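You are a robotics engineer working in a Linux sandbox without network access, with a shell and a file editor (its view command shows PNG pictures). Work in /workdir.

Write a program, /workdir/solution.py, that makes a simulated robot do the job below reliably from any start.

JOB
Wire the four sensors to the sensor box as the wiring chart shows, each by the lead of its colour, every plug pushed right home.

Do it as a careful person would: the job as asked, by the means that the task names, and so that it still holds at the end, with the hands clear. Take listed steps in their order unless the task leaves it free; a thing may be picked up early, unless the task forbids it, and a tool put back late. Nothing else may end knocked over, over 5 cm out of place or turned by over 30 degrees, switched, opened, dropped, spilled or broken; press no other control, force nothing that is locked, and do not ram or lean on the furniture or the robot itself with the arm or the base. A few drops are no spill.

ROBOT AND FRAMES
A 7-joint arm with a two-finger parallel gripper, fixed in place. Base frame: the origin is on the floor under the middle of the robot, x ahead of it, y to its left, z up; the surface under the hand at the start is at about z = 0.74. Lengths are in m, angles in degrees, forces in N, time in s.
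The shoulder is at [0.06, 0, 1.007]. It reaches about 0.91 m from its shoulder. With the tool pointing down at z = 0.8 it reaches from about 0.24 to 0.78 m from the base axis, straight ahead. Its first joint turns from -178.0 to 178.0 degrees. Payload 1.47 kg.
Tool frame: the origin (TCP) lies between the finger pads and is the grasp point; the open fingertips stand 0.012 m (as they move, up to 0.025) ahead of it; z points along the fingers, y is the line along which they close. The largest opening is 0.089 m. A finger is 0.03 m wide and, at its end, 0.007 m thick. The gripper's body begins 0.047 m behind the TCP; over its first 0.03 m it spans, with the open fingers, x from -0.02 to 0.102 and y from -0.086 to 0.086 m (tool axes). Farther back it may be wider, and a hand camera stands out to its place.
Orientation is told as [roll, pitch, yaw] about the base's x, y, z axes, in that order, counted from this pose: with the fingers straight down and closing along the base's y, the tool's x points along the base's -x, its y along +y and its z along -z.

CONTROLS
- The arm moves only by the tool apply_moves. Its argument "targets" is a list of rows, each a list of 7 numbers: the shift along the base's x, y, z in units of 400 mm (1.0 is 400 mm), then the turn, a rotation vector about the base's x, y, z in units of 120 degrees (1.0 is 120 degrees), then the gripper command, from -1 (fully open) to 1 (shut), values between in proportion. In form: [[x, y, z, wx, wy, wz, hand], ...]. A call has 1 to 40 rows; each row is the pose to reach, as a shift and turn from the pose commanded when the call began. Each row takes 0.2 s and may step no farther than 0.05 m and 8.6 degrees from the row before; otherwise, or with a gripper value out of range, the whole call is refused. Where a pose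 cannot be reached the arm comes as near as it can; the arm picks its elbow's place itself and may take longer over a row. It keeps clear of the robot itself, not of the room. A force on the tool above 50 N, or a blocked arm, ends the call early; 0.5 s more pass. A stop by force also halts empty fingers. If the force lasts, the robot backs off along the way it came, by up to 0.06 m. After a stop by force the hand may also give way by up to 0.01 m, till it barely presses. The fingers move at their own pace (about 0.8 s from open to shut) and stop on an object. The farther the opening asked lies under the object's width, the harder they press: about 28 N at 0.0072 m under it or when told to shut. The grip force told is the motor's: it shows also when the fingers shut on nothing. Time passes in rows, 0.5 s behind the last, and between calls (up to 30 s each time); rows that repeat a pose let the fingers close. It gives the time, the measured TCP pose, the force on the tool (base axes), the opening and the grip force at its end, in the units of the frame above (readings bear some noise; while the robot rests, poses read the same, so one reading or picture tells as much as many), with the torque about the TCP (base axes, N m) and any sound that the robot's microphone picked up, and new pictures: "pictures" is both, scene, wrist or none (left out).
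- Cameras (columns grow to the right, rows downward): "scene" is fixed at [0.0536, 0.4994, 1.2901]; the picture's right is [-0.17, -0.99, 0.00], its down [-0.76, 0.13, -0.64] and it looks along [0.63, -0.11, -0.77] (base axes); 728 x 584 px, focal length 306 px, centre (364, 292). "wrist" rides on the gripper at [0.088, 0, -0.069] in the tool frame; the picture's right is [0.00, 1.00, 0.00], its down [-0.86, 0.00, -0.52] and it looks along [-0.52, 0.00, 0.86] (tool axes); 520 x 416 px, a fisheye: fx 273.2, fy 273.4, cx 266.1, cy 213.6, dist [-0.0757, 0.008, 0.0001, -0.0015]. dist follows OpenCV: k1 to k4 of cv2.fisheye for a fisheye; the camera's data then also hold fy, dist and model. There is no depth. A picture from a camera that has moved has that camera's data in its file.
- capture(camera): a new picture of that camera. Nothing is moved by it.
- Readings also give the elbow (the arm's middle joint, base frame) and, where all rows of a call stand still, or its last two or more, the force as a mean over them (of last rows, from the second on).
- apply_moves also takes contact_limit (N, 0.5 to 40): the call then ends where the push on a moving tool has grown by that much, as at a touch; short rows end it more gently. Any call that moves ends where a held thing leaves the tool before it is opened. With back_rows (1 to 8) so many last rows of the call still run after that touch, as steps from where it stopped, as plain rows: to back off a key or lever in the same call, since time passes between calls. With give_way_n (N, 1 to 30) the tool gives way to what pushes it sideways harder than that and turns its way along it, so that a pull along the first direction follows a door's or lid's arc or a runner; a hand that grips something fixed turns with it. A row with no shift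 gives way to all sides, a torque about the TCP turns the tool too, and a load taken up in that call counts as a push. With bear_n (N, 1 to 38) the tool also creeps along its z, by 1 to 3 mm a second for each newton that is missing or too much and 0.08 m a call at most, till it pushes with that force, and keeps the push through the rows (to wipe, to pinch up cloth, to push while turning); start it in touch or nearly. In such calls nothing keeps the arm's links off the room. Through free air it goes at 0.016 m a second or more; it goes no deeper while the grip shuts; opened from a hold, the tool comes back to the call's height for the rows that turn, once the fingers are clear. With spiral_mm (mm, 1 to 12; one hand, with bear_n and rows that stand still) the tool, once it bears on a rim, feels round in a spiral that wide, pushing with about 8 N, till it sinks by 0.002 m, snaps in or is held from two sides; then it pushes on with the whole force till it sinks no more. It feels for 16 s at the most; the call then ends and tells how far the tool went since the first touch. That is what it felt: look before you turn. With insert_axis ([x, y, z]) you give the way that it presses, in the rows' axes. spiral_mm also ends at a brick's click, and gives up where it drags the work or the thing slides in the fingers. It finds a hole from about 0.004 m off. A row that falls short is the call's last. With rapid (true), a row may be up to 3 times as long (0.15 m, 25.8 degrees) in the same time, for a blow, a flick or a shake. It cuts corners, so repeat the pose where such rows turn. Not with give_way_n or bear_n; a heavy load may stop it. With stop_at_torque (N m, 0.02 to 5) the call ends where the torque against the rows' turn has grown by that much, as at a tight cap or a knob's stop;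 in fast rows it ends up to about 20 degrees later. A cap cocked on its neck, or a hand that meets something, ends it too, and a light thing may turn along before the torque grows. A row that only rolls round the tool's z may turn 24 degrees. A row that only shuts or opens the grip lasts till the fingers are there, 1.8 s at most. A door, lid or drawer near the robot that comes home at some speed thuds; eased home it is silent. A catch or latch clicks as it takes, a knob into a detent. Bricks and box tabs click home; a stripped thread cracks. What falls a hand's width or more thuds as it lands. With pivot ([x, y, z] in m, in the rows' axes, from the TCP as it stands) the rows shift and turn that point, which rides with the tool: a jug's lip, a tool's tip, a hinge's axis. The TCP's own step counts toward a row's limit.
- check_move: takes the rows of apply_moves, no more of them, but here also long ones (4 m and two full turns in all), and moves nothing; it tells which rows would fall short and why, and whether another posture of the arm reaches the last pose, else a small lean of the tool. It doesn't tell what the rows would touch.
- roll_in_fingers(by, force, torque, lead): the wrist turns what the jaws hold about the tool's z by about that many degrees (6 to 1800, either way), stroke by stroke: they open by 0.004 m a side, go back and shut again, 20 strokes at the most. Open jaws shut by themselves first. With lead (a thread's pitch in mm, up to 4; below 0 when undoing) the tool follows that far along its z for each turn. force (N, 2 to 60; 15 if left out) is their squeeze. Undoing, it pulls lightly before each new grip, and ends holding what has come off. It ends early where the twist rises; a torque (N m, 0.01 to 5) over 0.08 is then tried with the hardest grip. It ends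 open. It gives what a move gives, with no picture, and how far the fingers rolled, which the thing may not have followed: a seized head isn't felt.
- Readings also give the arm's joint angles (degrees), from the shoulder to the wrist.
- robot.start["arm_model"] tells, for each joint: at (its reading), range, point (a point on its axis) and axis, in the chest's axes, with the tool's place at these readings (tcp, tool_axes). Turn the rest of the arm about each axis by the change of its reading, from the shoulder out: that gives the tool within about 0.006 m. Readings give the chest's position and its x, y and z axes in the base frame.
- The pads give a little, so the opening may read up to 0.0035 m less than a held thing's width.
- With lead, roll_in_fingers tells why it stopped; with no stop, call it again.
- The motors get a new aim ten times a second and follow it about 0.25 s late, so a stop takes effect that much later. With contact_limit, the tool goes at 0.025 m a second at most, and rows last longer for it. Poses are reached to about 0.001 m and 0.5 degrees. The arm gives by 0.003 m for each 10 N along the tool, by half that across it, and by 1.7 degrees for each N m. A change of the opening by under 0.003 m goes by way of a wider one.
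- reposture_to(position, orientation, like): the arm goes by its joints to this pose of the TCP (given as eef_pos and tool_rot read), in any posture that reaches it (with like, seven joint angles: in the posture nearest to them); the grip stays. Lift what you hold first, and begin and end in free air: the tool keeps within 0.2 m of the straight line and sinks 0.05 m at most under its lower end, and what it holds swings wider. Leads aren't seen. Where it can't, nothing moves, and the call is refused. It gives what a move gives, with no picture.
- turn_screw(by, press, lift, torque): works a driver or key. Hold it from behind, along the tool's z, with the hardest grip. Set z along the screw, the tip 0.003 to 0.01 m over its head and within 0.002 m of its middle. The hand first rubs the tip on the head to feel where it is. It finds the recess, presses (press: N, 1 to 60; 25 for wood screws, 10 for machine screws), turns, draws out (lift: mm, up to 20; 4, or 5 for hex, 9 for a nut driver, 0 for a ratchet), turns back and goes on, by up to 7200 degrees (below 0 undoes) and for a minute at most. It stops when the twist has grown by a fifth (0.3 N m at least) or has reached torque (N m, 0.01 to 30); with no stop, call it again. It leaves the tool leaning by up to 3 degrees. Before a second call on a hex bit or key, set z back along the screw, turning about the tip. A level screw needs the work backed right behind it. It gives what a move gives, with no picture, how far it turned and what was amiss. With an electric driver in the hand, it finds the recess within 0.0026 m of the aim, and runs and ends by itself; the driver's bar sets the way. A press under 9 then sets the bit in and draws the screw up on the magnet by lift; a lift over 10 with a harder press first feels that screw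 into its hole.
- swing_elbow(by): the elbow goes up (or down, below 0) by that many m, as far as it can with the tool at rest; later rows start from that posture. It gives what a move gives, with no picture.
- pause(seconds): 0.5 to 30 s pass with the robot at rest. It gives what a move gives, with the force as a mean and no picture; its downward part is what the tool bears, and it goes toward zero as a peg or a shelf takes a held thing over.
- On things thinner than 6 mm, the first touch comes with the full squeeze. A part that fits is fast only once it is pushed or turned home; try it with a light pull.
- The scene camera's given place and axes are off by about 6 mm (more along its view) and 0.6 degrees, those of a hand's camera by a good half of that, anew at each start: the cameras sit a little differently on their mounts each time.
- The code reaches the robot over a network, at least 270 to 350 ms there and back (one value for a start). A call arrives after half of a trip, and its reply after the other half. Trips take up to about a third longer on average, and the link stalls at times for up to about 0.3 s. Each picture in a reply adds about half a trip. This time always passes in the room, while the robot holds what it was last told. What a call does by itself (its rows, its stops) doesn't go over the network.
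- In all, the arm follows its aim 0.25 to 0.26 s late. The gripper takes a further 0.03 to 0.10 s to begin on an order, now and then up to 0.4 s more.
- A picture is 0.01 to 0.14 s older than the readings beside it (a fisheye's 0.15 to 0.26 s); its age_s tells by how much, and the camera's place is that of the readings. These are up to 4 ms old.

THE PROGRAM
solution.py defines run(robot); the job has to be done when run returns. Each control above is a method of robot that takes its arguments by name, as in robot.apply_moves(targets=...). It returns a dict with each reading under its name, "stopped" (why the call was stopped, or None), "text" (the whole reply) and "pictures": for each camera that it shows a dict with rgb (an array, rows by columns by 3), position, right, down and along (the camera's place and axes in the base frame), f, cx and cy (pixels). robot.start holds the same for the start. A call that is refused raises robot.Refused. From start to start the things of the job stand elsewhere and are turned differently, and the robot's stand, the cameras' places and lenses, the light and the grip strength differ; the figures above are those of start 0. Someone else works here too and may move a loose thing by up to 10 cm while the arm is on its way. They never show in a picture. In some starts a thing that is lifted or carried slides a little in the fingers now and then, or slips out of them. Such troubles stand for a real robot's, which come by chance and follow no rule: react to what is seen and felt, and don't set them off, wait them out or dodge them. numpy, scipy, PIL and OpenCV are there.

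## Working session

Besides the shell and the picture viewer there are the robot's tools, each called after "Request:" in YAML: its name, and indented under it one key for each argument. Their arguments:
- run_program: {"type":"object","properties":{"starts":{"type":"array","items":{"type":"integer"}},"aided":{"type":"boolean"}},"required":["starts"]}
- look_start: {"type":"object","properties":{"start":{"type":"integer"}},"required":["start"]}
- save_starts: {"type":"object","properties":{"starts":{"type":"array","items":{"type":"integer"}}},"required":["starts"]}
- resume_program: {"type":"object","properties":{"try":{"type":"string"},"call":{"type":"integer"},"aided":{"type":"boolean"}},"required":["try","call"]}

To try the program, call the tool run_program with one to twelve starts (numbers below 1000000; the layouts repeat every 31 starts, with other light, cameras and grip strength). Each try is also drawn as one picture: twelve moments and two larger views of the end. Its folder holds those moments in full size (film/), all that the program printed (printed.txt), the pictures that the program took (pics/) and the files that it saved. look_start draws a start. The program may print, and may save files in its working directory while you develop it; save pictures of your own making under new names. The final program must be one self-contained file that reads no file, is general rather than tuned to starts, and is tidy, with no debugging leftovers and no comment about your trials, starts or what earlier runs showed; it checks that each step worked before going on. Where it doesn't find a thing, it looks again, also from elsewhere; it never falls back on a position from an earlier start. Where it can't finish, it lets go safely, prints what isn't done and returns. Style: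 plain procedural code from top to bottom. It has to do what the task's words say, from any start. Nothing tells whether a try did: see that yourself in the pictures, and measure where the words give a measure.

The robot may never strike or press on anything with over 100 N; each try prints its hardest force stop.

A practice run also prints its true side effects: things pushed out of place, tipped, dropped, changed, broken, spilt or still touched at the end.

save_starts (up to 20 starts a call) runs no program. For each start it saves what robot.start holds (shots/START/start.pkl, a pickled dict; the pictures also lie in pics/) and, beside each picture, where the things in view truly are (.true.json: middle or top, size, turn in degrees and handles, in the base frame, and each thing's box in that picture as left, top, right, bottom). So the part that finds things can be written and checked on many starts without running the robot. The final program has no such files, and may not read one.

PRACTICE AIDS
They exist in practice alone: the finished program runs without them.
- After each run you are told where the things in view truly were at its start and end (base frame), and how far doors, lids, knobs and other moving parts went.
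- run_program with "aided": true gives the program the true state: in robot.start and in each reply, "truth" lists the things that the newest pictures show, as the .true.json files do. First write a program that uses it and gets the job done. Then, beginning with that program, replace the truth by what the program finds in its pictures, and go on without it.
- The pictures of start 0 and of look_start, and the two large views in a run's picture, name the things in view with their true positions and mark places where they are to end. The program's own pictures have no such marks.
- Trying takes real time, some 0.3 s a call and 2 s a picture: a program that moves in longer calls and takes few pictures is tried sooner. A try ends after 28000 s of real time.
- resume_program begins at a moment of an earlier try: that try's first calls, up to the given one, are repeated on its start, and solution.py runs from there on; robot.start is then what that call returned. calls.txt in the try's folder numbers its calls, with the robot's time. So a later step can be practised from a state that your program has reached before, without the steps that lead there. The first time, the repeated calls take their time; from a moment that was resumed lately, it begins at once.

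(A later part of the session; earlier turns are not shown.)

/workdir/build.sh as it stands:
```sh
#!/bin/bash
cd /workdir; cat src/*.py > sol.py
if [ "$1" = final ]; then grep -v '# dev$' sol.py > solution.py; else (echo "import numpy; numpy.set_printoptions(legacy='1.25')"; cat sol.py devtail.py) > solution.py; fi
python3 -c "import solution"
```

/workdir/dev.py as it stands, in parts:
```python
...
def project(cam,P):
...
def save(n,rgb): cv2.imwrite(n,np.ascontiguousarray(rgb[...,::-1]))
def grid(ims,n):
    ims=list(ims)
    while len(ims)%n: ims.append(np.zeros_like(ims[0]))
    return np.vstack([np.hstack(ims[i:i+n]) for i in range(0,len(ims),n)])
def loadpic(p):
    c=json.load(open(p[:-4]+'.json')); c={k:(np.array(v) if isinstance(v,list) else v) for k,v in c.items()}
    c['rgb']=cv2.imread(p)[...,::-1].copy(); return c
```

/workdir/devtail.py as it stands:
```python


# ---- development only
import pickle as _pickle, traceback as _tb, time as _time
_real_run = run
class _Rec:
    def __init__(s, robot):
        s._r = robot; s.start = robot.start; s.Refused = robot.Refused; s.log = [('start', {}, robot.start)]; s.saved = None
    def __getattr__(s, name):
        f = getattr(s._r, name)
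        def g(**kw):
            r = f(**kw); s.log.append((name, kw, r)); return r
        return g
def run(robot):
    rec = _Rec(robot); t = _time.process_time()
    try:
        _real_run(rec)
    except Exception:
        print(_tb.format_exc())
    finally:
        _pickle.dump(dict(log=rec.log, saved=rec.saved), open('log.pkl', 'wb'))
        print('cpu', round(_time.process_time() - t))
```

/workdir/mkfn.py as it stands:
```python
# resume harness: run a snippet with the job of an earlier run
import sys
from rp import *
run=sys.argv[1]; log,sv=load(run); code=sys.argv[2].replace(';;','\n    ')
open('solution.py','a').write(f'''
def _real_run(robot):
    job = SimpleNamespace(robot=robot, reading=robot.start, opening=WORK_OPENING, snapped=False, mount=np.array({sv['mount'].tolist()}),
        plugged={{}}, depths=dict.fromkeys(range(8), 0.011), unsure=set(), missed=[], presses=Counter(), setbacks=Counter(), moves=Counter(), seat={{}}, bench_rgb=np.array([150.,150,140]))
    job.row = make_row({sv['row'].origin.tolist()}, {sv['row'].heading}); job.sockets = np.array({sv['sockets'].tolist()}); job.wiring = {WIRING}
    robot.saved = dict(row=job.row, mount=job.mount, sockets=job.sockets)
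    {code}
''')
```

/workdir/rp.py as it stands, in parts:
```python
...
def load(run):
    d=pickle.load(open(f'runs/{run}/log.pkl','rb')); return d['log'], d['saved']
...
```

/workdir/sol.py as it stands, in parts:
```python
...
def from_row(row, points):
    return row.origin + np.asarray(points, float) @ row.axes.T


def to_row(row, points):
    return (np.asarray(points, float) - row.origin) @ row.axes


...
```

Request:
run_program:
  starts: [187,192,200,201,204,205,206,207,208,209,212,213]

```text
start 187: the program ran to its end; ended at 1393 s after 503 calls; force stops 0; side effects: none; picture: runs/038_start187/film.png
truly, at the start (base frame, m): green lead middle [0.654, 0.123, 0.744]; green plug middle [0.602, 0.238, 0.747], turned -163.0 degrees; green plug middle [0.635, 0.25, 0.747], turned -164.0 degrees; yellow lead middle [0.578, 0.131, 0.745]; yellow plug middle [0.472, 0.199, 0.747], turned -132.0 degrees; yellow plug middle [0.499, 0.234, 0.747], turned -135.0 degrees; purple lead middle [0.307, 0.457, 0.743]; purple plug middle [0.346, 0.335, 0.747], turned 29.0 degrees; purple plug middle [0.387, 0.357, 0.747], turned -154.0 degrees; orange lead middle [0.485, 0.406, 0.743]; orange plug middle [0.551, 0.296, 0.747], turned 44.0 degrees; orange plug middle [0.586, 0.326, 0.747], turned 42.0 degrees
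truly, at the end (base frame, m): green lead middle [0.437, 0.353, 0.768]; green plug middle [0.419, 0.525, 0.78], turned -43.0 degrees; green plug middle [0.6, 0.344, 0.779], turned -9.0 degrees; yellow lead middle [0.42, 0.349, 0.762]; yellow plug middle [0.479, 0.465, 0.78], turned 142.0 degrees; yellow plug middle [0.541, 0.404, 0.78], turned 136.0 degrees; purple lead middle [0.573, 0.196, 0.76]; purple plug middle [0.692, 0.253, 0.78], turned 29.0 degrees; purple plug middle [0.63, 0.315, 0.78], turned 133.0 degrees; orange lead middle [0.583, 0.209, 0.768]; orange plug middle [0.751, 0.193, 0.78], turned -44.0 degrees; orange plug middle [0.571, 0.374, 0.78], turned 123.0 degrees; blue case middle [0.82, 0.007, 0.748], turned -42.0 degrees; orange case middle [0.905, 0.092, 0.748], turned -49.0 degrees
truly, parts that move: brown mailer left inner wall turns from 90 (shut) to 0 (open) degrees: -0 at the start, -0 to -0 on the way, -0 at the end; brown mailer left wall top turns from 90 (shut) to 0 (open) degrees: -0 at the start, -0 to -0 on the way, -0 at the end
0 yellow FLOW [   6. -211.    7.] 93 0.0 
1 yellow BOX 1 [ 96. -93.   7.] -47 0.0 
2 purple AIR [-129. -209.    8.] -109 0.8 
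   slide -10 
3 purple BOX 4 [ -43. -108.    7.] 43 0.0 
4 green BOX 3 [ 95. -13.   7.] 15 0.0 
5 green DOOR [-231. -101.    6.] 42 0.0 
6 cable orange [-111.  -69.    4.] 0.117 3.9
   drag to [-135. -160.    0.]
   caught [-135. -160.  127.] [ 2.   2.7 -1.2]
   caught [-159. -162.  122.] [ 3.1  0.8 -1.6]
7 orange TRAY [ 16. -84.   7.] -58 5.2 
   snagged
   carry stopped stopped in row 7: the force on the tool changed by [ -15. -105.  161.]
   aside [ 11. -80.   0.] -25
   held back
   caught [ -15. -174.   91.] [ 1.3  1.4 -0.7]
   caught [ -46. -187.   94.] [ 2.2  2.7 -0.9]
   caught [  17. -159.   78.] [-0.1  0.3 -0.6]
   caught [ -14. -173.   86.] [ 0.7  1.4 -1.1]
   POP
8 press [(0, (-1.0, 0.66), True), (1, (-0.4, 0.6), True), (2, (-0.5, 0.61), True), (4, (3.6, 0.13), True), (5, (0.2, 0.62), True), (6, (0.1, 0.59), True)]
   press 0 11.0 False
   press 1 11.3 False
   press 2 11.2 False
   empty 4
   press 4 9.9 False
   press 5 11.3 False
   press 6 11.2 False
9 cable green [ -97. -221.   14.] 0.035 12.6
   aside [62. 57.  0.] 0
10 green BOX 3 [  21. -104.   14.] -38 0.0 
   peck 0 -4.6
11 orange BOX 2 [  4. -48.   8.] -56 2.7 
12 orange TRAY [236. -93.   7.] -43 0.0 
13 All four sensors are wired to the box.
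[-0.9, -0.7, -0.5, -0.5, -1.3, -0.2, 0.4, -0.3] [11.0, 11.3, 11.2, 10.4, 8.8, 11.3, 11.2, 9.7]
cpu 97

start 192: the program ran to its end; ended at 948 s after 303 calls; force stops 0; side effects: none; picture: runs/038_start192/film.png
truly, at the start (base frame, m): green lead middle [0.602, 0.065, 0.745]; green plug middle [0.53, 0.171, 0.748], turned -141.0 degrees; green plug middle [0.573, 0.189, 0.747], turned -157.0 degrees; yellow lead middle [0.537, 0.102, 0.743]; yellow plug middle [0.423, 0.154, 0.747], turned 52.0 degrees; yellow plug middle [0.447, 0.195, 0.747], turned 153.0 degrees; purple lead middle [0.215, 0.372, 0.743]; purple plug middle [0.276, 0.259, 0.747], turned 40.0 degrees; purple plug middle [0.312, 0.288, 0.747], turned -149.0 degrees; orange lead middle [0.354, 0.441, 0.743]; orange plug middle [0.401, 0.331, 0.747], turned 20.0 degrees; orange plug middle [0.445, 0.346, 0.747], turned 20.0 degrees
truly, at the end (base frame, m): green lead middle [0.364, 0.288, 0.76]; green plug middle [0.349, 0.454, 0.78], turned 133.0 degrees; green plug middle [0.529, 0.274, 0.78], turned -49.0 degrees; yellow lead middle [0.35, 0.279, 0.76]; yellow plug middle [0.409, 0.395, 0.78], turned -47.0 degrees; yellow plug middle [0.47, 0.333, 0.78], turned 135.0 degrees; purple lead middle [0.502, 0.127, 0.76]; purple plug middle [0.621, 0.182, 0.78], turned -51.0 degrees; purple plug middle [0.559, 0.244, 0.78], turned 116.0 degrees; orange lead middle [0.519, 0.135, 0.761]; orange plug middle [0.68, 0.123, 0.779], turned 141.0 degrees; orange plug middle [0.5, 0.303, 0.78], turned 134.0 degrees; blue case middle [0.75, -0.064, 0.748], turned -42.0 degrees; orange case middle [0.834, 0.021, 0.748], turned -49.0 degrees
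truly, parts that move: brown mailer left inner wall turns from 90 (shut) to 0 (open) degrees: -0 at the start, -0 to -0 on the way, -0 at the end; brown mailer left outer wall turns from 90 (shut) to 0 (open) degrees: -0 at the start, -0 to -0 on the way, -0 at the end; brown mailer left wall top turns from 90 (shut) to 0 (open) degrees: -0 at the start, -0 to -0 on the way, -0 at the end
0 green DOOR [ 69. -81.   6.] 73 1.4 
   slide 15 
   peck 0 -1.2
1 green BOX 3 [-46. -79.   7.] -40 0.0 
   peck 0 2.2
2 orange TRAY [-87. -78.   7.] -116 3.9 R
   peck 0 -1.2
3 orange BOX 2 [ 95. -57.   6.] 10 0.0 
4 cable purple [-234. -187.    4.] 0.08 2.4
   slid [ 5. 75.  0.] 0.026 
5 cable purple [-172. -103.    5.] 0.025 0.6
   slid [ 5. 25.  0.] 0.033 
6 purple AIR [ -99. -142.    7.] -103 0.0 
7 purple BOX 4 [ 78. -30.   6.] 11 0.0 
8 yellow FLOW [   3. -179.    6.] 96 0.0 
   slide 5 
9 yellow BOX 1 [-79. -44.   6.] -10 0.0 
10 All four sensors are wired to the box.
[-0.4, -0.1, -0.3, -0.2, -0.6, 0.8, 0.4, -0.7] [9.4, 9.8, 10.3, 10.3, 9.7, 11.9, 9.5, 9.0]
cpu 70

start 200: the program ran to its end; ended at 891 s after 276 calls; force stops 0; side effects: none; picture: runs/038_start200/film.png
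truly, at the start (base frame, m): green lead middle [0.583, 0.2, 0.747]; green plug middle [0.497, 0.293, 0.747], turned 46.0 degrees; green plug middle [0.54, 0.312, 0.748], turned -16.0 degrees; yellow lead middle [0.516, 0.169, 0.743]; yellow plug middle [0.4, 0.225, 0.747], turned 60.0 degrees; yellow plug middle [0.424, 0.255, 0.747], turned 57.0 degrees; purple lead middle [0.301, 0.408, 0.743]; purple plug middle [0.412, 0.344, 0.747], turned 72.0 degrees; purple plug middle [0.428, 0.387, 0.747], turned 73.0 degrees; orange lead middle [0.184, 0.527, 0.743]; orange plug middle [0.292, 0.459, 0.747], turned 71.0 degrees; orange plug middle [0.309, 0.502, 0.747], turned 69.0 degrees
truly, at the end (base frame, m): green lead middle [0.307, 0.444, 0.766]; green plug middle [0.278, 0.595, 0.78], turned -38.0 degrees; green plug middle [0.459, 0.415, 0.78], turned 136.0 degrees; yellow lead middle [0.285, 0.415, 0.761]; yellow plug middle [0.338, 0.536, 0.78], turned -51.0 degrees; yellow plug middle [0.4, 0.474, 0.78], turned -45.0 degrees; purple lead middle [0.435, 0.265, 0.76]; purple plug middle [0.55, 0.324, 0.78], turned 134.0 degrees; purple plug middle [0.488, 0.385, 0.781], turned 125.0 degrees; orange lead middle [0.439, 0.284, 0.764]; orange plug middle [0.609, 0.264, 0.78], turned 135.0 degrees; orange plug middle [0.429, 0.444, 0.78], turned 115.0 degrees; blue case middle [0.679, 0.078, 0.748], turned -42.0 degrees; orange case middle [0.764, 0.163, 0.748], turned -49.0 degrees
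truly, parts that move: brown mailer left inner wall turns from 90 (shut) to 0 (open) degrees: -0 at the start, -0 to -0 on the way, -0 at the end; brown mailer left wall top turns from 90 (shut) to 0 (open) degrees: -0 at the start, -0 to -0 on the way, -0 at the end
0 green DOOR [107. -76.   8.] 91 0.0 
   peck 0 2.2
1 green BOX 3 [ -38. -128.    7.] -78 1.3 
2 orange BOX 2 [-122.  -50.    6.] -65 0.0 
3 orange TRAY [131. -34.   7.] -20 1.0 
4 purple AIR [ 62. -88.   6.] -64 0.1 
   slide 20 
   carry stopped stopped in row 8: the force on the tool changed by [  49. -104.  188.]
   aside [38.  8.  0.] 0
5 yellow BOX 1 [  83. -159.    7.] 100 5.0 R
   slide 25 
6 yellow FLOW [-258.  -96.    6.] 36 0.0 
7 purple AIR [117. -79.   6.] -60 0.0 
8 purple BOX 4 [  33. -131.    7.] 60 0.0 
9 All four sensors are wired to the box.
[0.4, 0.5, 0.5, -0.1, -0.0, 1.3, 0.3, 0.1] [9.4, 9.7, 10.5, 9.6, 9.3, 9.3, 9.5, 10.0]
cpu 65

start 201: the program ran to its end; ended at 981 s after 305 calls; force stops 0; side effects: none; picture: runs/038_start201/film.png
truly, at the start (base frame, m): green lead middle [0.541, 0.33, 0.744]; green plug middle [0.46, 0.401, 0.747], turned -121.0 degrees; green plug middle [0.483, 0.441, 0.747], turned 60.0 degrees; yellow lead middle [0.56, 0.266, 0.743]; yellow plug middle [0.433, 0.278, 0.747], turned 81.0 degrees; yellow plug middle [0.445, 0.322, 0.748], turned -14.0 degrees; purple lead middle [0.174, 0.51, 0.743]; purple plug middle [0.27, 0.424, 0.747], turned 60.0 degrees; purple plug middle [0.294, 0.463, 0.747], turned 61.0 degrees; orange lead middle [0.232, 0.572, 0.743]; orange plug middle [0.344, 0.51, 0.747], turned 73.0 degrees; orange plug middle [0.359, 0.553, 0.747], turned 72.0 degrees
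truly, at the end (base frame, m): green lead middle [0.287, 0.51, 0.766]; green plug middle [0.278, 0.667, 0.78], turned 134.0 degrees; green plug middle [0.459, 0.486, 0.78], turned 141.0 degrees; yellow lead middle [0.283, 0.489, 0.757]; yellow plug middle [0.338, 0.607, 0.78], turned 117.0 degrees; yellow plug middle [0.399, 0.545, 0.78], turned -35.0 degrees; purple lead middle [0.43, 0.34, 0.76]; purple plug middle [0.55, 0.395, 0.78], turned -45.0 degrees; purple plug middle [0.489, 0.456, 0.78], turned 114.0 degrees; orange lead middle [0.445, 0.35, 0.76]; orange plug middle [0.61, 0.335, 0.78], turned -42.0 degrees; orange plug middle [0.429, 0.515, 0.78], turned 134.0 degrees; blue case middle [0.679, 0.148, 0.748], turned -42.0 degrees; orange case middle [0.764, 0.233, 0.748], turned -49.0 degrees
truly, parts that move: brown mailer left inner wall turns from 90 (shut) to 0 (open) degrees: -0 at the start, -0 to -0 on the way, -0 at the end; brown mailer left wall top turns from 90 (shut) to 0 (open) degrees: -0 at the start, -0 to -0 on the way, -0 at the end
0 yellow FLOW [ 126. -195.    8.] 119 0.0 
1 yellow BOX 1 [ 27. -56.   6.] -32 0.0 
2 orange TRAY [-53. -69.   6.] -64 1.9 
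   slide -25 
3 orange BOX 2 [ 23. -88.   7.] 36 0.0 
4 purple AIR [ -34. -169.    6.] -73 3.3 
   short 0.0042
5 green DOOR [ 56. -55.   7.] 51 3.8 R
6 cable green [-190. -191.    7.] 0.069 1.9
   aside [-23. -10.   0.] 50
7 green BOX 3 [-177.  -90.    6.] -6 0.0 
8 purple AIR [ -29. -171.    6.] -71 1.0 
   short 0.0044
9 purple AIR [ -25. -174.    6.] -73 5.3 
   short 0.0045
10 purple BOX 4 [ -61. -118.    7.] -69 3.5 
   snagged
11 purple AIR [185. -33.   7.] -16 1.0 
12 All four sensors are wired to the box.
[-0.5, -0.6, -0.3, -0.4, -0.7, -0.2, 0.2, -0.3] [10.1, 8.8, 10.0, 10.0, 9.8, 9.8, 10.1, 11.6]
cpu 73

start 204: the program ran to its end; ended at 943 s after 285 calls; force stops 0; side effects: none; picture: runs/038_start204/film.png
truly, at the start (base frame, m): green lead middle [0.582, 0.172, 0.744]; green plug middle [0.472, 0.239, 0.747], turned 51.0 degrees; green plug middle [0.497, 0.267, 0.747], turned 49.0 degrees; yellow lead middle [0.587, 0.103, 0.744]; yellow plug middle [0.458, 0.102, 0.747], turned 81.0 degrees; yellow plug middle [0.468, 0.146, 0.747], turned -100.0 degrees; purple lead middle [0.226, 0.335, 0.743]; purple plug middle [0.3, 0.23, 0.747], turned 47.0 degrees; purple plug middle [0.332, 0.263, 0.747], turned 48.0 degrees; orange lead middle [0.336, 0.391, 0.743]; orange plug middle [0.413, 0.288, 0.747], turned 50.0 degrees; orange plug middle [0.444, 0.322, 0.747], turned 48.0 degrees; blue case middle [0.714, -0.028, 0.748], turned -42.0 degrees
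truly, at the end (base frame, m): green lead middle [0.328, 0.323, 0.764]; green plug middle [0.313, 0.49, 0.78], turned -32.0 degrees; green plug middle [0.494, 0.309, 0.78], turned 140.0 degrees; yellow lead middle [0.321, 0.309, 0.758]; yellow plug middle [0.373, 0.43, 0.78], turned 119.0 degrees; yellow plug middle [0.434, 0.368, 0.779], turned -30.0 degrees; purple lead middle [0.468, 0.16, 0.761]; purple plug middle [0.585, 0.218, 0.78], turned 105.0 degrees; purple plug middle [0.524, 0.279, 0.78], turned 78.0 degrees; orange lead middle [0.482, 0.171, 0.761]; orange plug middle [0.645, 0.158, 0.78], turned -159.0 degrees; orange plug middle [0.465, 0.339, 0.78], turned 135.0 degrees; blue case middle [0.714, -0.028, 0.748], turned -42.0 degrees; orange case middle [0.799, 0.057, 0.748], turned -49.0 degrees
truly, parts that move: brown mailer left inner wall turns from 90 (shut) to 0 (open) degrees: -0 at the start, -0 to -0 on the way, -0 at the end; brown mailer left wall top turns from 90 (shut) to 0 (open) degrees: -0 at the start, -0 to -0 on the way, -0 at the end
0 yellow FLOW [ 120. -204.    7.] 126 0.0 
1 yellow BOX 1 [ 55. -88.   8.] -46 0.0 
2 cable green [  97. -114.    4.] 0.052 1.2
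   slid [ 15. -45.   0.] 0.03 
3 orange TRAY [  4. -87.   7.] -88 0.0 
   slide 10 
4 orange BOX 2 [ 180. -115.    3.] 22 0.0 
5 green DOOR [ 36. -90.   7.] 50 0.0 
6 green BOX 3 [-104. -123.    6.] -34 2.7 
7 purple AIR [ -34. -206.    6.] -89 4.3 
   width 0.0036
8 purple AIR [ -23. -195.    6.] -80 5.3 
   slide 25 
9 purple BOX 4 [ 97. -28.   7.] 0 0.0 
10 All four sensors are wired to the box.
[0.1, -0.1, -0.2, 0.1, -0.0, 1.1, 0.7, -0.1] [9.6, 10.1, 10.2, 9.9, 9.6, 10.2, 9.1, 9.5]
cpu 78

start 205: the program ran to its end; ended at 865 s after 270 calls; force stops 0; side effects: none; picture: runs/038_start205/film.png
truly, at the start (base frame, m): green lead middle [0.566, 0.204, 0.743]; green plug middle [0.445, 0.247, 0.747], turned -123.0 degrees; green plug middle [0.468, 0.287, 0.747], turned 62.0 degrees; yellow lead middle [0.416, 0.169, 0.743]; yellow plug middle [0.305, 0.234, 0.747], turned 53.0 degrees; yellow plug middle [0.335, 0.269, 0.747], turned 50.0 degrees; purple lead middle [0.179, 0.463, 0.743]; purple plug middle [0.206, 0.339, 0.747], turned 24.0 degrees; purple plug middle [0.249, 0.354, 0.747], turned 27.0 degrees; orange lead middle [0.179, 0.541, 0.745]; orange plug middle [0.24, 0.429, 0.748], turned 22.0 degrees; orange plug middle [0.282, 0.462, 0.747], turned 41.0 degrees; wiring chart middle [0.631, 0.526, 0.873], turned -36.0 degrees; sensor carton middle [0.697, 0.68, 1.19], turned -41.0 degrees
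truly, at the end (base frame, m): green lead middle [0.257, 0.395, 0.762]; green plug middle [0.243, 0.561, 0.78], turned -35.0 degrees; green plug middle [0.423, 0.379, 0.781], turned 147.0 degrees; yellow lead middle [0.244, 0.385, 0.761]; yellow plug middle [0.303, 0.501, 0.78], turned 154.0 degrees; yellow plug middle [0.364, 0.439, 0.78], turned 139.0 degrees; purple lead middle [0.395, 0.234, 0.761]; purple plug middle [0.515, 0.288, 0.78], turned -45.0 degrees; purple plug middle [0.453, 0.35, 0.78], turned 133.0 degrees; orange lead middle [0.41, 0.244, 0.761]; orange plug middle [0.575, 0.228, 0.78], turned 135.0 degrees; orange plug middle [0.394, 0.409, 0.781], turned 130.0 degrees; blue case middle [0.643, 0.042, 0.748], turned -42.0 degrees; orange case middle [0.728, 0.127, 0.748], turned -49.0 degrees
truly, parts that move: brown mailer left inner wall turns from 90 (shut) to 0 (open) degrees: -0 at the start, -0 to -0 on the way, -0 at the end; brown mailer left wall top turns from 90 (shut) to 0 (open) degrees: -0 at the start, -0 to -0 on the way, -0 at the end
0 orange TRAY [-117. -114.    6.] -94 1.6 
   slide 5 
1 orange BOX 2 [ 21. -73.   7.] 41 0.0 
2 green DOOR [ 105. -102.    7.] 105 0.0 
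3 green BOX 3 [ -87. -102.    6.] -33 1.5 
   peck 0 2.2
4 cable purple [-127. -144.    6.] 0.017 0.9
   slid [-25.  35.   0.] 0.031 
5 purple BOX 4 [ -74. -133.    7.] -106 0.0 
6 purple AIR [173. -34.   7.] -15 1.0 
7 yellow FLOW [  12. -197.    6.] 91 0.6 
   slide 25 
8 yellow BOX 1 [-86. -38.   7.] -4 0.0 
9 All four sensors are wired to the box.
[-0.5, -0.4, -0.5, -0.3, -1.4, 0.1, 0.7, 0.3] [9.7, 10.6, 9.7, 9.6, 9.0, 9.7, 10.2, 9.8]
cpu 65

start 206: the program ran to its end; ended at 1072 s after 354 calls; force stops 0; side effects: none; picture: runs/038_start206/film.png
truly, at the start (base frame, m): green lead middle [0.694, 0.113, 0.745]; green plug middle [0.631, 0.224, 0.747], turned 21.0 degrees; green plug middle [0.678, 0.242, 0.747], turned 13.0 degrees; yellow lead middle [0.706, 0.085, 0.745]; yellow plug middle [0.578, 0.111, 0.748], turned 66.0 degrees; yellow plug middle [0.601, 0.154, 0.748], turned -19.0 degrees; purple lead middle [0.303, 0.418, 0.745]; purple plug middle [0.377, 0.311, 0.748], turned -66.0 degrees; purple plug middle [0.399, 0.34, 0.748], turned 16.0 degrees; orange lead middle [0.396, 0.354, 0.743]; orange plug middle [0.496, 0.273, 0.747], turned -119.0 degrees; orange plug middle [0.518, 0.314, 0.747], turned 60.0 degrees
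truly, at the end (base frame, m): green lead middle [0.443, 0.356, 0.763]; green plug middle [0.419, 0.525, 0.78], turned -44.0 degrees; green plug middle [0.6, 0.344, 0.78], turned -45.0 degrees; yellow lead middle [0.423, 0.348, 0.757]; yellow plug middle [0.479, 0.465, 0.779], turned -23.0 degrees; yellow plug middle [0.541, 0.404, 0.78], turned 144.0 degrees; purple lead middle [0.57, 0.2, 0.758]; purple plug middle [0.691, 0.253, 0.779], turned -112.0 degrees; purple plug middle [0.63, 0.315, 0.78], turned 136.0 degrees; orange lead middle [0.584, 0.209, 0.766]; orange plug middle [0.752, 0.193, 0.78], turned -45.0 degrees; orange plug middle [0.571, 0.374, 0.78], turned 92.0 degrees; blue case middle [0.82, 0.007, 0.748], turned -42.0 degrees; orange case middle [0.905, 0.092, 0.748], turned -49.0 degrees
truly, parts that move: brown mailer left inner wall turns from 90 (shut) to 0 (open) degrees: -0 at the start, -0 to -0 on the way, -0 at the end; brown mailer left wall top turns from 90 (shut) to 0 (open) degrees: -0 at the start, -0 to -0 on the way, -0 at the end
0 yellow BOX 1 [ 131. -160.    7.] 113 0.0 
1 yellow FLOW [-212. -131.    4.] 25 0.2 
   nose (0, 0, 0) [ 4.8 -0.5  1.7]
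   no hole [ 0.4 -5.4 -3.5]
   not home False
   aside [-61. -17.   0.] 0
2 yellow FLOW [-222.  -46.    6.] 16 0.0 
3 cable purple [-229. -211.    3.] 0.088 2.8
   slid [105. -15.   0.] 0.018 
4 purple AIR [  16. -189.    6.] -77 0.0 
5 purple BOX 4 [  13. -106.    6.] 37 3.4 R
6 cable green [197. -90.   8.] 0.048 1.1
   aside [-352.  -21.    0.] 0
7 green BOX 3 [ 185. -147.    5.] -76 2.0 
   slide 25 
8 green DOOR [ -81. -103.   11.] -22 0.4 
9 orange BOX 2 [  3. -78.   7.] -67 0.3 
   snagged
10 orange TRAY [ 237. -100.    5.] -46 0.0 
11 All four sensors are wired to the box.
[-0.1, -0.6, 0.2, 0.4, -0.0, 1.8, 0.3, 0.8] [10.0, 9.9, 10.1, 10.0, 9.8, 10.8, 9.8, 9.7]
cpu 71

start 207: the program ran to its end; ended at 969 s after 290 calls; force stops 0; side effects: none; picture: runs/038_start207/film.png
truly, at the start (base frame, m): green lead middle [0.558, 0.286, 0.743]; green plug middle [0.45, 0.356, 0.747], turned -134.0 degrees; green plug middle [0.481, 0.39, 0.747], turned 48.0 degrees; yellow lead middle [0.434, 0.32, 0.743]; yellow plug middle [0.386, 0.41, 0.747], turned 52.0 degrees; yellow plug middle [0.415, 0.446, 0.747], turned 51.0 degrees; purple lead middle [0.172, 0.57, 0.743]; purple plug middle [0.23, 0.456, 0.747], turned 39.0 degrees; purple plug middle [0.267, 0.484, 0.747], turned 40.0 degrees; orange lead middle [0.247, 0.603, 0.743]; orange plug middle [0.326, 0.503, 0.747], turned 51.0 degrees; orange plug middle [0.357, 0.537, 0.747], turned 50.0 degrees
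truly, at the end (base frame, m): green lead middle [0.293, 0.5, 0.761]; green plug middle [0.278, 0.667, 0.78], turned -40.0 degrees; green plug middle [0.459, 0.486, 0.78], turned -77.0 degrees; yellow lead middle [0.309, 0.485, 0.795]; yellow plug middle [0.4, 0.545, 0.78], turned 80.0 degrees; yellow plug middle [0.338, 0.606, 0.781], turned 130.0 degrees; purple lead middle [0.434, 0.339, 0.755]; purple plug middle [0.55, 0.394, 0.78], turned 141.0 degrees; purple plug middle [0.489, 0.456, 0.78], turned 136.0 degrees; orange lead middle [0.444, 0.351, 0.764]; orange plug middle [0.61, 0.334, 0.78], turned 113.0 degrees; orange plug middle [0.429, 0.515, 0.78], turned 137.0 degrees; blue case middle [0.679, 0.148, 0.748], turned -42.0 degrees; orange case middle [0.764, 0.233, 0.748], turned -49.0 degrees
truly, parts that move: brown mailer left inner wall turns from 90 (shut) to 0 (open) degrees: -0 at the start, -0 to -0 on the way, -0 at the end; brown mailer left wall top turns from 90 (shut) to 0 (open) degrees: -0 at the start, -0 to -0 on the way, -0 at the end
0 green DOOR [  79. -115.    8.] 92 0.0 
   slide -10 
1 green BOX 3 [-18. -89.   7.] -42 0.0 
2 purple AIR [ -93. -203.    5.] -98 2.5 R
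3 purple BOX 4 [ 73. -89.   6.] 35 4.2 R
4 yellow BOX 1 [  -3. -124.    7.] 97 0.0 
   slide 5 
5 yellow FLOW [-301. -107.   18.] 45 0.4 
   peck 0 2.2
6 cable orange [-165. -104.    5.] 0.054 1.5
   aside [322.   3.   0.] 0
7 orange TRAY [245. -78.   4.] -57 0.0 
   peck 0 2.2
8 cable orange [  80. -151.   18.] 0.094 3.1
   aside [183. -59.   0.] 0
9 orange BOX 2 [172. -85.   7.] 29 0.0 
10 All four sensors are wired to the box.
[-0.1, -0.5, -0.0, -0.1, -0.5, 0.9, 0.3, 0.4] [9.9, 9.2, 10.1, 10.2, 9.4, 10.0, 10.3, 10.3]
cpu 67

start 208: the program ran to its end; ended at 924 s after 311 calls; force stops 0; side effects: none; picture: runs/038_start208/film.png
truly, at the start (base frame, m): green lead middle [0.524, 0.25, 0.744]; green plug middle [0.483, 0.371, 0.747], turned 6.0 degrees; green plug middle [0.528, 0.379, 0.747], turned 11.0 degrees; yellow lead middle [0.524, 0.204, 0.745]; yellow plug middle [0.424, 0.279, 0.747], turned -138.0 degrees; yellow plug middle [0.454, 0.315, 0.748], turned -125.0 degrees; purple lead middle [0.265, 0.543, 0.745]; purple plug middle [0.335, 0.437, 0.747], turned -137.0 degrees; purple plug middle [0.368, 0.467, 0.747], turned -135.0 degrees; orange lead middle [0.339, 0.506, 0.743]; orange plug middle [0.409, 0.399, 0.747], turned 47.0 degrees; orange plug middle [0.443, 0.431, 0.747], turned 45.0 degrees
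truly, at the end (base frame, m): green lead middle [0.366, 0.434, 0.766]; green plug middle [0.53, 0.415, 0.78], turned -45.0 degrees; green plug middle [0.349, 0.596, 0.78], turned 134.0 degrees; yellow lead middle [0.361, 0.411, 0.759]; yellow plug middle [0.409, 0.536, 0.78], turned 134.0 degrees; yellow plug middle [0.47, 0.474, 0.78], turned -44.0 degrees; purple lead middle [0.5, 0.27, 0.76]; purple plug middle [0.621, 0.324, 0.78], turned -46.0 degrees; purple plug middle [0.559, 0.385, 0.78], turned -73.0 degrees; orange lead middle [0.511, 0.28, 0.768]; orange plug middle [0.679, 0.264, 0.781], turned 78.0 degrees; orange plug middle [0.5, 0.445, 0.78], turned 86.0 degrees; blue case middle [0.75, 0.078, 0.748], turned -42.0 degrees; orange case middle [0.834, 0.163, 0.748], turned -49.0 degrees
truly, parts that move: brown mailer left inner wall turns from 90 (shut) to 0 (open) degrees: -0 at the start, -0 to -0 on the way, -0 at the end; brown mailer left outer wall turns from 90 (shut) to 0 (open) degrees: -0 at the start, -0 to -0 on the way, -0 at the end; brown mailer left wall top turns from 90 (shut) to 0 (open) degrees: -0 at the start, -0 to -0 on the way, -0 at the end
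0 purple BOX 4 [-103.  -93.    7.] -89 2.4 
   short 0.0041
1 purple AIR [-106. -139.    6.] -91 0.0 
2 purple BOX 4 [-12. -67.   5.] 26 2.4 R
   peck 0 -1.2
3 yellow FLOW [  11. -183.    7.] 88 0.0 
   slide 15 
4 yellow BOX 1 [   1. -105.    7.] -39 2.4 R
5 cable orange [-124. -111.    5.] 0.041 0.9
   slid [ 55. -45.   0.] 0.023 
6 orange TRAY [  29. -152.    6.] -88 0.0 
7 orange BOX 2 [ -32. -104.    7.] 50 0.0 
8 cable green [ 115. -158.    4.] 0.097 3.0
   aside [-242.   73.    0.] 50
   held back
9 green DOOR [ 19. -41.   7.] 27 3.2 R
10 green BOX 3 [-103.  -49.    7.] 10 0.0 
11 All four sensors are wired to the box.
[-0.0, -0.0, -0.3, -0.1, 0.0, 1.5, 0.7, -0.4] [10.0, 9.8, 9.7, 13.0, 10.2, 11.3, 9.9, 10.1]
cpu 69

start 209: the program ran to its end; ended at 1389 s after 498 calls; force stops 0; side effects: none; picture: runs/038_start209/film.png
truly, at the start (base frame, m): green lead middle [0.499, 0.219, 0.744]; green plug middle [0.402, 0.303, 0.747], turned -137.0 degrees; green plug middle [0.427, 0.322, 0.747], turned -134.0 degrees; yellow lead middle [0.467, 0.165, 0.744]; yellow plug middle [0.348, 0.205, 0.747], turned 65.0 degrees; yellow plug middle [0.357, 0.228, 0.747], turned 71.0 degrees; purple lead middle [0.251, 0.425, 0.752]; purple plug middle [0.333, 0.339, 0.747], turned -135.0 degrees; purple plug middle [0.366, 0.373, 0.747], turned 45.0 degrees; orange lead middle [0.125, 0.521, 0.743]; orange plug middle [0.232, 0.451, 0.747], turned -130.0 degrees; orange plug middle [0.25, 0.493, 0.747], turned 69.0 degrees; blue case middle [0.608, 0.078, 0.748], turned -42.0 degrees; orange case middle [0.693, 0.163, 0.748], turned -49.0 degrees
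truly, at the end (base frame, m): green lead middle [0.221, 0.429, 0.766]; green plug middle [0.207, 0.596, 0.78], turned -177.0 degrees; green plug middle [0.388, 0.415, 0.78], turned 135.0 degrees; yellow lead middle [0.219, 0.411, 0.76]; yellow plug middle [0.267, 0.536, 0.78], turned 136.0 degrees; yellow plug middle [0.329, 0.474, 0.78], turned 157.0 degrees; purple lead middle [0.383, 0.26, 0.775]; purple plug middle [0.418, 0.385, 0.78], turned -43.0 degrees; purple plug middle [0.479, 0.324, 0.78], turned 134.0 degrees; orange lead middle [0.372, 0.287, 0.791]; orange plug middle [0.358, 0.444, 0.781], turned -47.0 degrees; orange plug middle [0.539, 0.264, 0.78], turned -45.0 degrees; blue case middle [0.608, 0.078, 0.748], turned -42.0 degrees; orange case middle [0.693, 0.163, 0.748], turned -49.0 degrees
truly, parts that move: brown mailer left inner wall turns from 90 (shut) to 0 (open) degrees: -0 at the start, -0 to -0 on the way, -0 at the end; brown mailer left wall top turns from 90 (shut) to 0 (open) degrees: -0 at the start, -0 to -0 on the way, -0 at the end
0 yellow FLOW [ 116. -202.    7.] 109 6.0 R
   no nose 0.0148
   peck 0 2.2
1 yellow BOX 1 [ 111. -112.   17.] -61 2.4 R
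2 purple AIR [ 44. -66.   5.] -87 0.0 
3 purple BOX 4 [   6. -112.    7.] 53 0.0 
4 cable green [ 123. -131.    4.] 0.042 0.8
   slid [-65. -15.   0.] 0.021 
5 green DOOR [ -25. -109.    7.] 66 0.0 
6 green BOX 3 [  33. -120.    7.] -49 0.0 
7 cable orange [-189.  -82.    4.] 0.035 0.6
   aside [368. -23.   0.] 0
8 orange TRAY [139. -56.   7.] 11 4.7 
   snagged
   carry stopped stopped in row 8: the force on the tool changed by [ 148. -103.  191.]
   aside [59. 15.  0.] -50
   caught [205. -91. 147.] [ 0.   0.8 -1.7]
   caught [ 183. -117.  146.] [ 0.1  0.9 -1.3]
   caught [227. -64. 138.] [-0.3  0.5 -2.1]
   caught [205. -91. 149.] [-0.1  0.6 -2.7]
9    POP
press [(0, (-0.7, 0.58), True), (1, (-1.1, 0.6), True), (2, (-1.4, 0.59), True), (4, (-1.2, 0.63), True), (5, (-0.1, 0.57), True), (6, (-0.1, 0.06), True)]
   press 0 11.6 False
   press 1 11.2 False
   press 2 11.3 False
   press 4 11.3 False
   press 5 10.9 False
   empty 6
   press 6 9.8 False
10 purple AIR [  93. -190.    7.] -102 0.4 
11 cable orange [ -88. -209.   36.] 0.208 7.4
   drag to [-195. -180.    0.]
12 cable orange [ -25. -224.   19.] 0.25 9.6
   cable width 0.0001 5.0
13 orange TRAY [ -11. -178.    7.] -23 0.0 
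14 orange BOX 2 [-61. -88.   4.] 63 2.0 
15 All four sensors are wired to the box.
[-1.2, -1.2, -1.1, -0.7, -1.2, 0.5, -0.5, -0.7] [11.6, 11.2, 11.3, 9.3, 11.3, 10.9, 9.6, 9.5]
cpu 92

start 212: the program ran to its end; ended at 954 s after 291 calls; force stops 0; side effects: none; picture: runs/038_start212/film.png
truly, at the start (base frame, m): green lead middle [0.62, 0.186, 0.743]; green plug middle [0.519, 0.261, 0.747], turned -144.0 degrees; green plug middle [0.548, 0.294, 0.747], turned 43.0 degrees; yellow lead middle [0.536, 0.138, 0.743]; yellow plug middle [0.427, 0.216, 0.747], turned -136.0 degrees; yellow plug middle [0.467, 0.238, 0.747], turned -133.0 degrees; purple lead middle [0.191, 0.466, 0.743]; purple plug middle [0.258, 0.357, 0.747], turned 43.0 degrees; purple plug middle [0.292, 0.388, 0.747], turned -145.0 degrees; orange lead middle [0.357, 0.485, 0.743]; orange plug middle [0.4, 0.366, 0.747], turned 28.0 degrees; orange plug middle [0.441, 0.386, 0.747], turned 27.0 degrees; wiring chart middle [0.678, 0.557, 0.873], turned -39.0 degrees
truly, at the end (base frame, m): green lead middle [0.329, 0.395, 0.759]; green plug middle [0.313, 0.56, 0.781], turned 153.0 degrees; green plug middle [0.494, 0.38, 0.78], turned 127.0 degrees; yellow lead middle [0.316, 0.384, 0.762]; yellow plug middle [0.373, 0.5, 0.78], turned 137.0 degrees; yellow plug middle [0.435, 0.439, 0.78], turned 136.0 degrees; purple lead middle [0.449, 0.263, 0.763]; purple plug middle [0.585, 0.289, 0.78], turned -153.0 degrees; purple plug middle [0.524, 0.35, 0.78], turned 135.0 degrees; orange lead middle [0.479, 0.242, 0.769]; orange plug middle [0.645, 0.228, 0.78], turned 147.0 degrees; orange plug middle [0.465, 0.409, 0.78], turned 136.0 degrees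; blue case middle [0.714, 0.042, 0.748], turned -42.0 degrees; orange case middle [0.799, 0.127, 0.748], turned -49.0 degrees
truly, parts that move: brown mailer left inner wall turns from 90 (shut) to 0 (open) degrees: -0 at the start, -0 to -0 on the way, -0 at the end; brown mailer left wall top turns from 90 (shut) to 0 (open) degrees: -0 at the start, -0 to -0 on the way, -0 at the end
0 purple AIR [-104. -201.    7.] -93 0.0 
1 purple BOX 4 [-118. -117.    7.] 56 0.0 
2 cable green [181. -85.   4.] 0.029 1.0
   aside [-129.  -71.    0.] 0
3 green DOOR [ -29. -121.    7.] 64 0.0 
   slide 15 
   peck 0 2.2
4 green BOX 3 [ -72. -103.    9.] -41 0.0 
   peck 0 2.2
5 orange TRAY [ -11. -102.    7.] -109 0.0 
6 orange BOX 2 [ 88. -26.   5.] 14 0.0 
7 cable yellow [ 194. -163.    4.] 0.074 2.2
   aside [-193.   39.    0.] 0
8 yellow FLOW [-99. -48.   6.] 46 0.0 
9 yellow BOX 1 [-89. -29.   7.] 0 0.0 
10 All four sensors are wired to the box.
[-1.0, -1.2, -0.7, -0.7, -1.0, 0.1, 0.2, -0.4] [9.1, 9.7, 9.7, 9.3, 11.0, 9.3, 11.5, 9.1]
cpu 77

start 213: the program ran to its end; ended at 944 s after 291 calls; force stops 0; side effects: none; picture: runs/038_start213/film.png
truly, at the start (base frame, m): green lead middle [0.669, 0.252, 0.743]; green plug middle [0.548, 0.288, 0.747], turned -114.0 degrees; green plug middle [0.565, 0.33, 0.747], turned 68.0 degrees; yellow lead middle [0.602, 0.153, 0.743]; yellow plug middle [0.483, 0.201, 0.747], turned 62.0 degrees; yellow plug middle [0.508, 0.24, 0.747], turned 58.0 degrees; purple lead middle [0.212, 0.488, 0.743]; purple plug middle [0.304, 0.4, 0.747], turned 57.0 degrees; purple plug middle [0.33, 0.438, 0.747], turned 76.0 degrees; orange lead middle [0.381, 0.475, 0.743]; orange plug middle [0.402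, 0.349, 0.747], turned 22.0 degrees; orange plug middle [0.445, 0.365, 0.747], turned 21.0 degrees; wiring chart middle [0.7, 0.602, 0.873], turned -46.0 degrees
truly, at the end (base frame, m): green lead middle [0.362, 0.431, 0.766]; green plug middle [0.349, 0.596, 0.78], turned -167.0 degrees; green plug middle [0.529, 0.415, 0.781], turned 156.0 degrees; yellow lead middle [0.348, 0.423, 0.759]; yellow plug middle [0.409, 0.536, 0.78], turned -44.0 degrees; yellow plug middle [0.47, 0.474, 0.78], turned -49.0 degrees; purple lead middle [0.499, 0.27, 0.762]; purple plug middle [0.621, 0.324, 0.78], turned 98.0 degrees; purple plug middle [0.559, 0.385, 0.78], turned 132.0 degrees; orange lead middle [0.537, 0.299, 0.773]; orange plug middle [0.68, 0.264, 0.781], turned 30.0 degrees; orange plug middle [0.5, 0.445, 0.78], turned -62.0 degrees; blue case middle [0.75, 0.078, 0.748], turned -42.0 degrees; orange case middle [0.834, 0.163, 0.748], turned -49.0 degrees
truly, parts that move: brown mailer left inner wall turns from 90 (shut) to 0 (open) degrees: -0 at the start, -0 to -0 on the way, -0 at the end; brown mailer left wall top turns from 90 (shut) to 0 (open) degrees: -0 at the start, -0 to -0 on the way, -0 at the end
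0 yellow BOX 1 [ 103. -161.    7.] 102 0.0 
1 yellow FLOW [-268.  -84.    6.] 35 0.0 
2 orange BOX 2 [  21. -123.    6.] -115 0.0 
3 orange TRAY [186. -95.   5.] -45 0.0 
4 green DOOR [  99. -104.    8.] 112 0.0 
5 green BOX 3 [-87. -85.   5.] -26 0.0 
6 cable purple [-210. -197.    3.] 0.06 1.6
   slid [-125.   45.    0.] 0.022 
7 cable purple [-310. -144.    4.] 0.026 0.6
   slid [  5. -25.   0.] 0.033 
8 purple BOX 4 [-214. -115.    7.] -85 0.0 
9 purple AIR [ 184. -112.    5.] -43 6.0 
   caught [150. -34. 110.] [-0.5 -2.  -1.6]
   caught [150. -70. 132.] [ 0.  -1.7 -2.4]
10 All four sensors are wired to the box.
[-0.2, -0.9, -0.9, 0.5, -0.1, 1.4, 1.0, -0.3] [9.7, 9.4, 10.0, 9.3, 9.4, 9.5, 9.9, 13.1]
cpu 73
```

```bash
cd /workdir; diff -r src src_038 && echo same; python3 - <<'E'
import rp,sol,numpy as np
np.set_printoptions(legacy='1.25',suppress=True,linewidth=200)
for run in ('038_start187','038_start209'):
    log,sv=rp.load(run); print(run); A=sv['row'].axes
    k=next(i for i,(n,kw,x) in enumerate(log) if 'pop' in str(x.get('heard','')))
    for i in range(k-22,k+2):
        n,kw,r=log[i]
        print(i,n[:5],len(kw.get('targets',[])),kw.get('contact_limit'),(sol.to_row(sv['row'],r['eef_pos'])*1000).round(),np.round(r['tool_rot']),(np.array(r['ft_force'])@A).round(1),(np.array(r['torque'])@A).round(2),r['gripper_width'],r.get('heard') or '',str(r['stopped'] or '')[:17])
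E
```

```text
same
038_start187
213 apply 2 None [ -28. -109.   66.] [  0.  20. 166.] [-0.1 -0.8  0. ] [-0.02  0.01  0.  ] 0.026  
214 apply 2 None [ -27. -111.   65.] [  0.  20. 166.] [-0.7  0.6  0.3] [0.01 0.   0.02] 0.026  
215 apply 6 4 [ -20. -106.   43.] [  0.  20. 166.] [ 0.4 -0.4 -0.5] [0.03 0.   0.01] 0.026  
216 apply 5 4 [ -16. -103.   29.] [  0.  20. 166.] [ 0.1 -0.5  0.5] [-0.    0.01 -0.04] 0.026  
217 apply 5 None [ -16. -104.   29.] [  0.  20. 166.] [ 0.2 -0.6  0. ] [-0.    0.01 -0.01] 0.0146  
218 apply 35 4 [ -15. -105.  161.] [  0.  20. 166.] [-0.1  0.5 -1.3] [-0.01  0.02  0.04] 0.0146  stopped in row 7:
219 apply 12 4 [ -13. -173.   81.] [ -0.  20. 159.] [-0.5  1.5 -0.7] [0.04 0.01 0.04] 0.0146  stopped in row 8:
220 apply 11 3 [ -12. -173.   32.] [  0.  20. 159.] [-0.8  0.5 -0.5] [ 0.01  0.02 -0.03] 0.0146  
221 apply 4 None [ -12. -173.   32.] [  0.  20. 159.] [ 0.1  0.3 -0.1] [0.03 0.01 0.01] 0.0254  
222 apply 2 8 [ -15. -176.   42.] [  0.  20. 159.] [0.1 1.4 0.4] [ 0.03 -0.01  0.03] 0.0258  
223 apply 31 3 [ -15. -174.   91.] [  0.  20. 159.] [-0.1  1.9 -0.7] [-0.04 -0.01  0.04] 0.0258  stopped in row 12
224 apply 9 3 [ -15. -175.   51.] [  0.  20. 159.] [ 0.2 -0.5  0.2] [ 0.01 -0.02  0.05] 0.0258  
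225 apply 8 3 [ -47. -189.   50.] [  0.  20. 159.] [ 1.4  2.  -0.1] [-0.01 -0.01  0.01] 0.0259  
226 apply 29 3 [ -46. -187.   94.] [  0.  20. 159.] [-0.4  3.5 -0.9] [-0.08  0.01  0.  ] 0.0259  stopped in row 11
227 apply 9 3 [ -47. -187.   54.] [  0.  20. 159.] [0.1 0.6 0.2] [-0.01  0.01  0.  ] 0.0258  
228 apply 15 3 [  17. -161.   55.] [  0.  20. 159.] [-1.1 -0.1  0.5] [0.01 0.02 0.02] 0.0258  
229 apply 29 3 [  17. -159.   78.] [  0.  20. 159.] [-0.3  0.1 -0.6] [ 0.01 -0.01 -0.01] 0.026  stopped in row 7:
230 apply 7 3 [  18. -161.   51.] [  0.  20. 159.] [ 0.4 -0.1  0.4] [ 0.02 -0.01  0.01] 0.0254  
231 apply 8 3 [ -14. -173.   50.] [  0.  20. 159.] [ 0.5  1.2 -0.8] [-0.04 -0.01  0.01] 0.0261  
232 apply 30 3 [ -14. -173.   86.] [  0.  20. 159.] [-0.5  1.5 -1.1] [-0.03  0.04  0.04] 0.0261  stopped in row 9:
233 apply 9 3 [ -15. -174.   49.] [  0.  20. 159.] [ 0.1 -0.6 -0.4] [ 0.01  0.01 -0.01] 0.0256  
234 apply 9 3 [ -47. -188.   50.] [  0.  20. 159.] [-0.1  1.2  0.2] [-0.    0.03 -0.01] 0.0256  
235 apply 6 None [ -46. -188.  190.] [  0.  20. 159.] [-0.2 -0.4  0. ] [-0.01 -0.01 -0.04] 0.0256 pop 
236 repos 0 None [-130. -249.  205.] [   0.   20. -135.] [-0.2  0.2 -0.3] [-0.01 -0.01  0.03] 0.0256  
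038_start209
239 apply 7 4 [148. -97.  41.] [  -0.   20. -123.] [0.1 0.1 0.3] [-0.01  0.01  0.  ] 0.0259  
240 apply 4 4 [146. -92.  29.] [   0.   20. -123.] [-0.1 -0.1  0.6] [ 0.01 -0.    0.  ] 0.0259  
241 apply 5 None [146. -92.  29.] [   0.   20. -123.] [-0.3 -1.3  0.7] [-0.01 -0.01 -0.01] 0.0147  
242 apply 33 4 [ 148. -103.  191.] [   0.   20. -123.] [-0.1 -0.1 -2.6] [-0.02  0.02  0.  ] 0.0147  stopped in row 8:
243 apply 15 4 [206. -88.  81.] [  -0.   20. -173.] [ 0.3  0.8 -0.1] [-0.02 -0.04  0.05] 0.0147  
244 apply 2 4 [206. -89.  61.] [   0.   20. -174.] [-0.6  0.  -0.2] [0.04 0.04 0.02] 0.0147  
245 apply 7 3 [208. -89.  30.] [   0.   20. -174.] [ 0.1 -0.9  1.2] [0.01 0.09 0.03] 0.0147  
246 apply 4 None [208. -89.  30.] [   0.   20. -174.] [ 0.3 -0.3  0.3] [ 0.01  0.01 -0.01] 0.0261  
247 apply 3 8 [205. -92.  40.] [   0.   20. -174.] [ 0.2 -0.5 -0.2] [0.03 0.04 0.01] 0.0261  
248 apply 32 3 [205. -91. 147.] [   0.   20. -174.] [-0.6  0.6 -1.7] [-0.04 -0.06  0.03] 0.0261  stopped in row 24
249 apply 9 3 [204. -90. 107.] [   0.   20. -174.] [ 0.3  0.4 -0.1] [0.01 0.01 0.02] 0.0261  
250 apply 8 3 [ 184. -119.  106.] [   0.   20. -174.] [ 0.1 -0.3  0.7] [ 0.02 -0.01 -0.03] 0.0261  
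251 apply 18 3 [ 183. -117.  146.] [   0.   20. -174.] [-0.6  0.7 -1.3] [-0.03 -0.04  0.02] 0.0261  stopped in row 10
252 apply 9 3 [ 182. -117.  105.] [   0.   20. -174.] [-0.5 -0.5 -0.1] [-0.04 -0.01 -0.02] 0.0261  
253 apply 15 3 [227. -63. 106.] [   0.   20. -174.] [-0.1  0.6 -0.3] [-0.   -0.03  0.01] 0.0261  
254 apply 18 3 [227. -64. 138.] [   0.   20. -174.] [-0.6  0.1 -2.1] [-0.01 -0.06  0.01] 0.0261  stopped in row 9:
255 apply 9 3 [227. -63.  98.] [   0.   20. -174.] [ 0.5 -0.2 -0.1] [ 0.    0.01 -0.03] 0.0261  
256 apply 8 3 [204. -91.  97.] [   0.   20. -174.] [ 1.  -0.   0.7] [-0.01 -0.01  0.03] 0.0261  
257 apply 20 3 [205. -91. 149.] [   0.   20. -173.] [-0.5  0.4 -2.7] [-0.02 -0.02  0.01] 0.0261  stopped in row 13
258 apply 9 3 [206. -91. 110.] [   0.   20. -173.] [ 0.9  0.1 -0.1] [-0.04  0.01  0.03] 0.0261  
259 apply 9 3 [ 183. -117.  110.] [   0.   20. -173.] [ 0.   0.7 -0.1] [-0.03  0.    0.03] 0.0261  
260 apply 4 None [ 180. -118.  187.] [   1.   19. -173.] [ -1.6   3.5 -11.3] [-0.31 -0.11 -0.02] 0.0263  
261 repos 0 None [-131. -249.  207.] [   0.   20. -135.] [-0.8  0.7 -0.7] [-0.05 -0.05 -0.02] 0.026 pop 
262 apply 4 None [-129. -250.  203.] [   0.   20. -135.] [ 0.4  0.1 -0.5] [0.01 0.03 0.02] 0.026  
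```

```bash
cd /workdir; ./build.sh; python3 mkfn.py 038_start187 "shift(job,np.zeros(3),pictures='both');;shift(job,-0.04*UP,step=0.005,contact_limit=3,pictures='both')"
```

```text
(no output)
```

Request:
resume_program:
  try: "038_start187"
  call: 223

```text
start 187: the program ran to its end; ended at 753 s after 2 calls; force stops 0; side effects: st green lead is still touched; picture: runs/039_start187/film.png
truly, at the start (base frame, m): green lead middle [0.654, 0.123, 0.744]; green plug middle [0.602, 0.238, 0.747], turned -163.0 degrees; green plug middle [0.635, 0.25, 0.747], turned -164.0 degrees; yellow lead middle [0.578, 0.131, 0.745]; yellow plug middle [0.472, 0.199, 0.747], turned -132.0 degrees; yellow plug middle [0.499, 0.234, 0.747], turned -135.0 degrees; purple lead middle [0.307, 0.457, 0.743]; purple plug middle [0.346, 0.335, 0.747], turned 29.0 degrees; purple plug middle [0.387, 0.357, 0.747], turned -154.0 degrees; orange lead middle [0.485, 0.406, 0.743]; orange plug middle [0.551, 0.296, 0.747], turned 44.0 degrees; orange plug middle [0.586, 0.326, 0.747], turned 42.0 degrees
truly, at the end (base frame, m): green lead middle [0.448, 0.347, 0.786]; green plug middle [0.42, 0.524, 0.781], turned -51.0 degrees; green plug middle [0.598, 0.344, 0.781], turned -67.0 degrees; yellow lead middle [0.421, 0.349, 0.76]; yellow plug middle [0.479, 0.465, 0.78], turned 135.0 degrees; yellow plug middle [0.541, 0.404, 0.78], turned 140.0 degrees; purple lead middle [0.574, 0.196, 0.76]; purple plug middle [0.692, 0.253, 0.78], turned -36.0 degrees; purple plug middle [0.63, 0.315, 0.78], turned 133.0 degrees; orange lead middle [0.396, 0.343, 0.746]; orange plug middle [0.478, 0.254, 0.748], turned 67.0 degrees; orange plug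 middle [0.542, 0.336, 0.748], turned 76.0 degrees; wiring chart middle [0.76, 0.507, 0.873], turned -40.0 degrees; blue case middle [0.82, 0.007, 0.748], turned -42.0 degrees
truly, parts that move: brown mailer left inner wall turns from 90 (shut) to 0 (open) degrees: -0 at the start, -0 to -0 on the way, -0 at the end
cpu 0
```

```bash
cd /workdir; ls runs/039_start187/pics runs/039_start187/film; python3 - <<'E'
import glob,cv2,numpy as np,rp,sol
from dev import *
row=rp.load('038_start187')[1]['row']; ims=[]
for f in sorted(glob.glob('runs/039_start187/pics/*.png'))[-4:]:
    c=loadpic(f)
    if 'scene' in f:
        uv=project(c,sol.from_row(row,[[-0.2,-0.3,0],[0.12,-0.3,-0.03],[0.12,0,0.1],[-0.2,0,0.16]])); a=uv.min(0).astype(int).clip(0); b=uv.max(0).astype(int); im=c['rgb'][a[1]:b[1],a[0]:b[0]]
    else: im=c['rgb']
    ims.append(cv2.resize(im,(700,560),interpolation=cv2.INTER_CUBIC))
save('v/a.png',grid(ims,2))
E
```

```text
runs/039_start187/film:
00_0s.png
01_25s.png
02_57s.png
03_116s.png
04_150s.png
05_193s.png
06_251s.png
07_354s.png
08_447s.png
09_551s.png
10_682s.png
11_753s.png

runs/039_start187/pics:
264_scene.json
264_scene.png
264_wrist.json
264_wrist.png
265_scene.json
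265_scene.png
265_wrist.json
265_wrist.png
```

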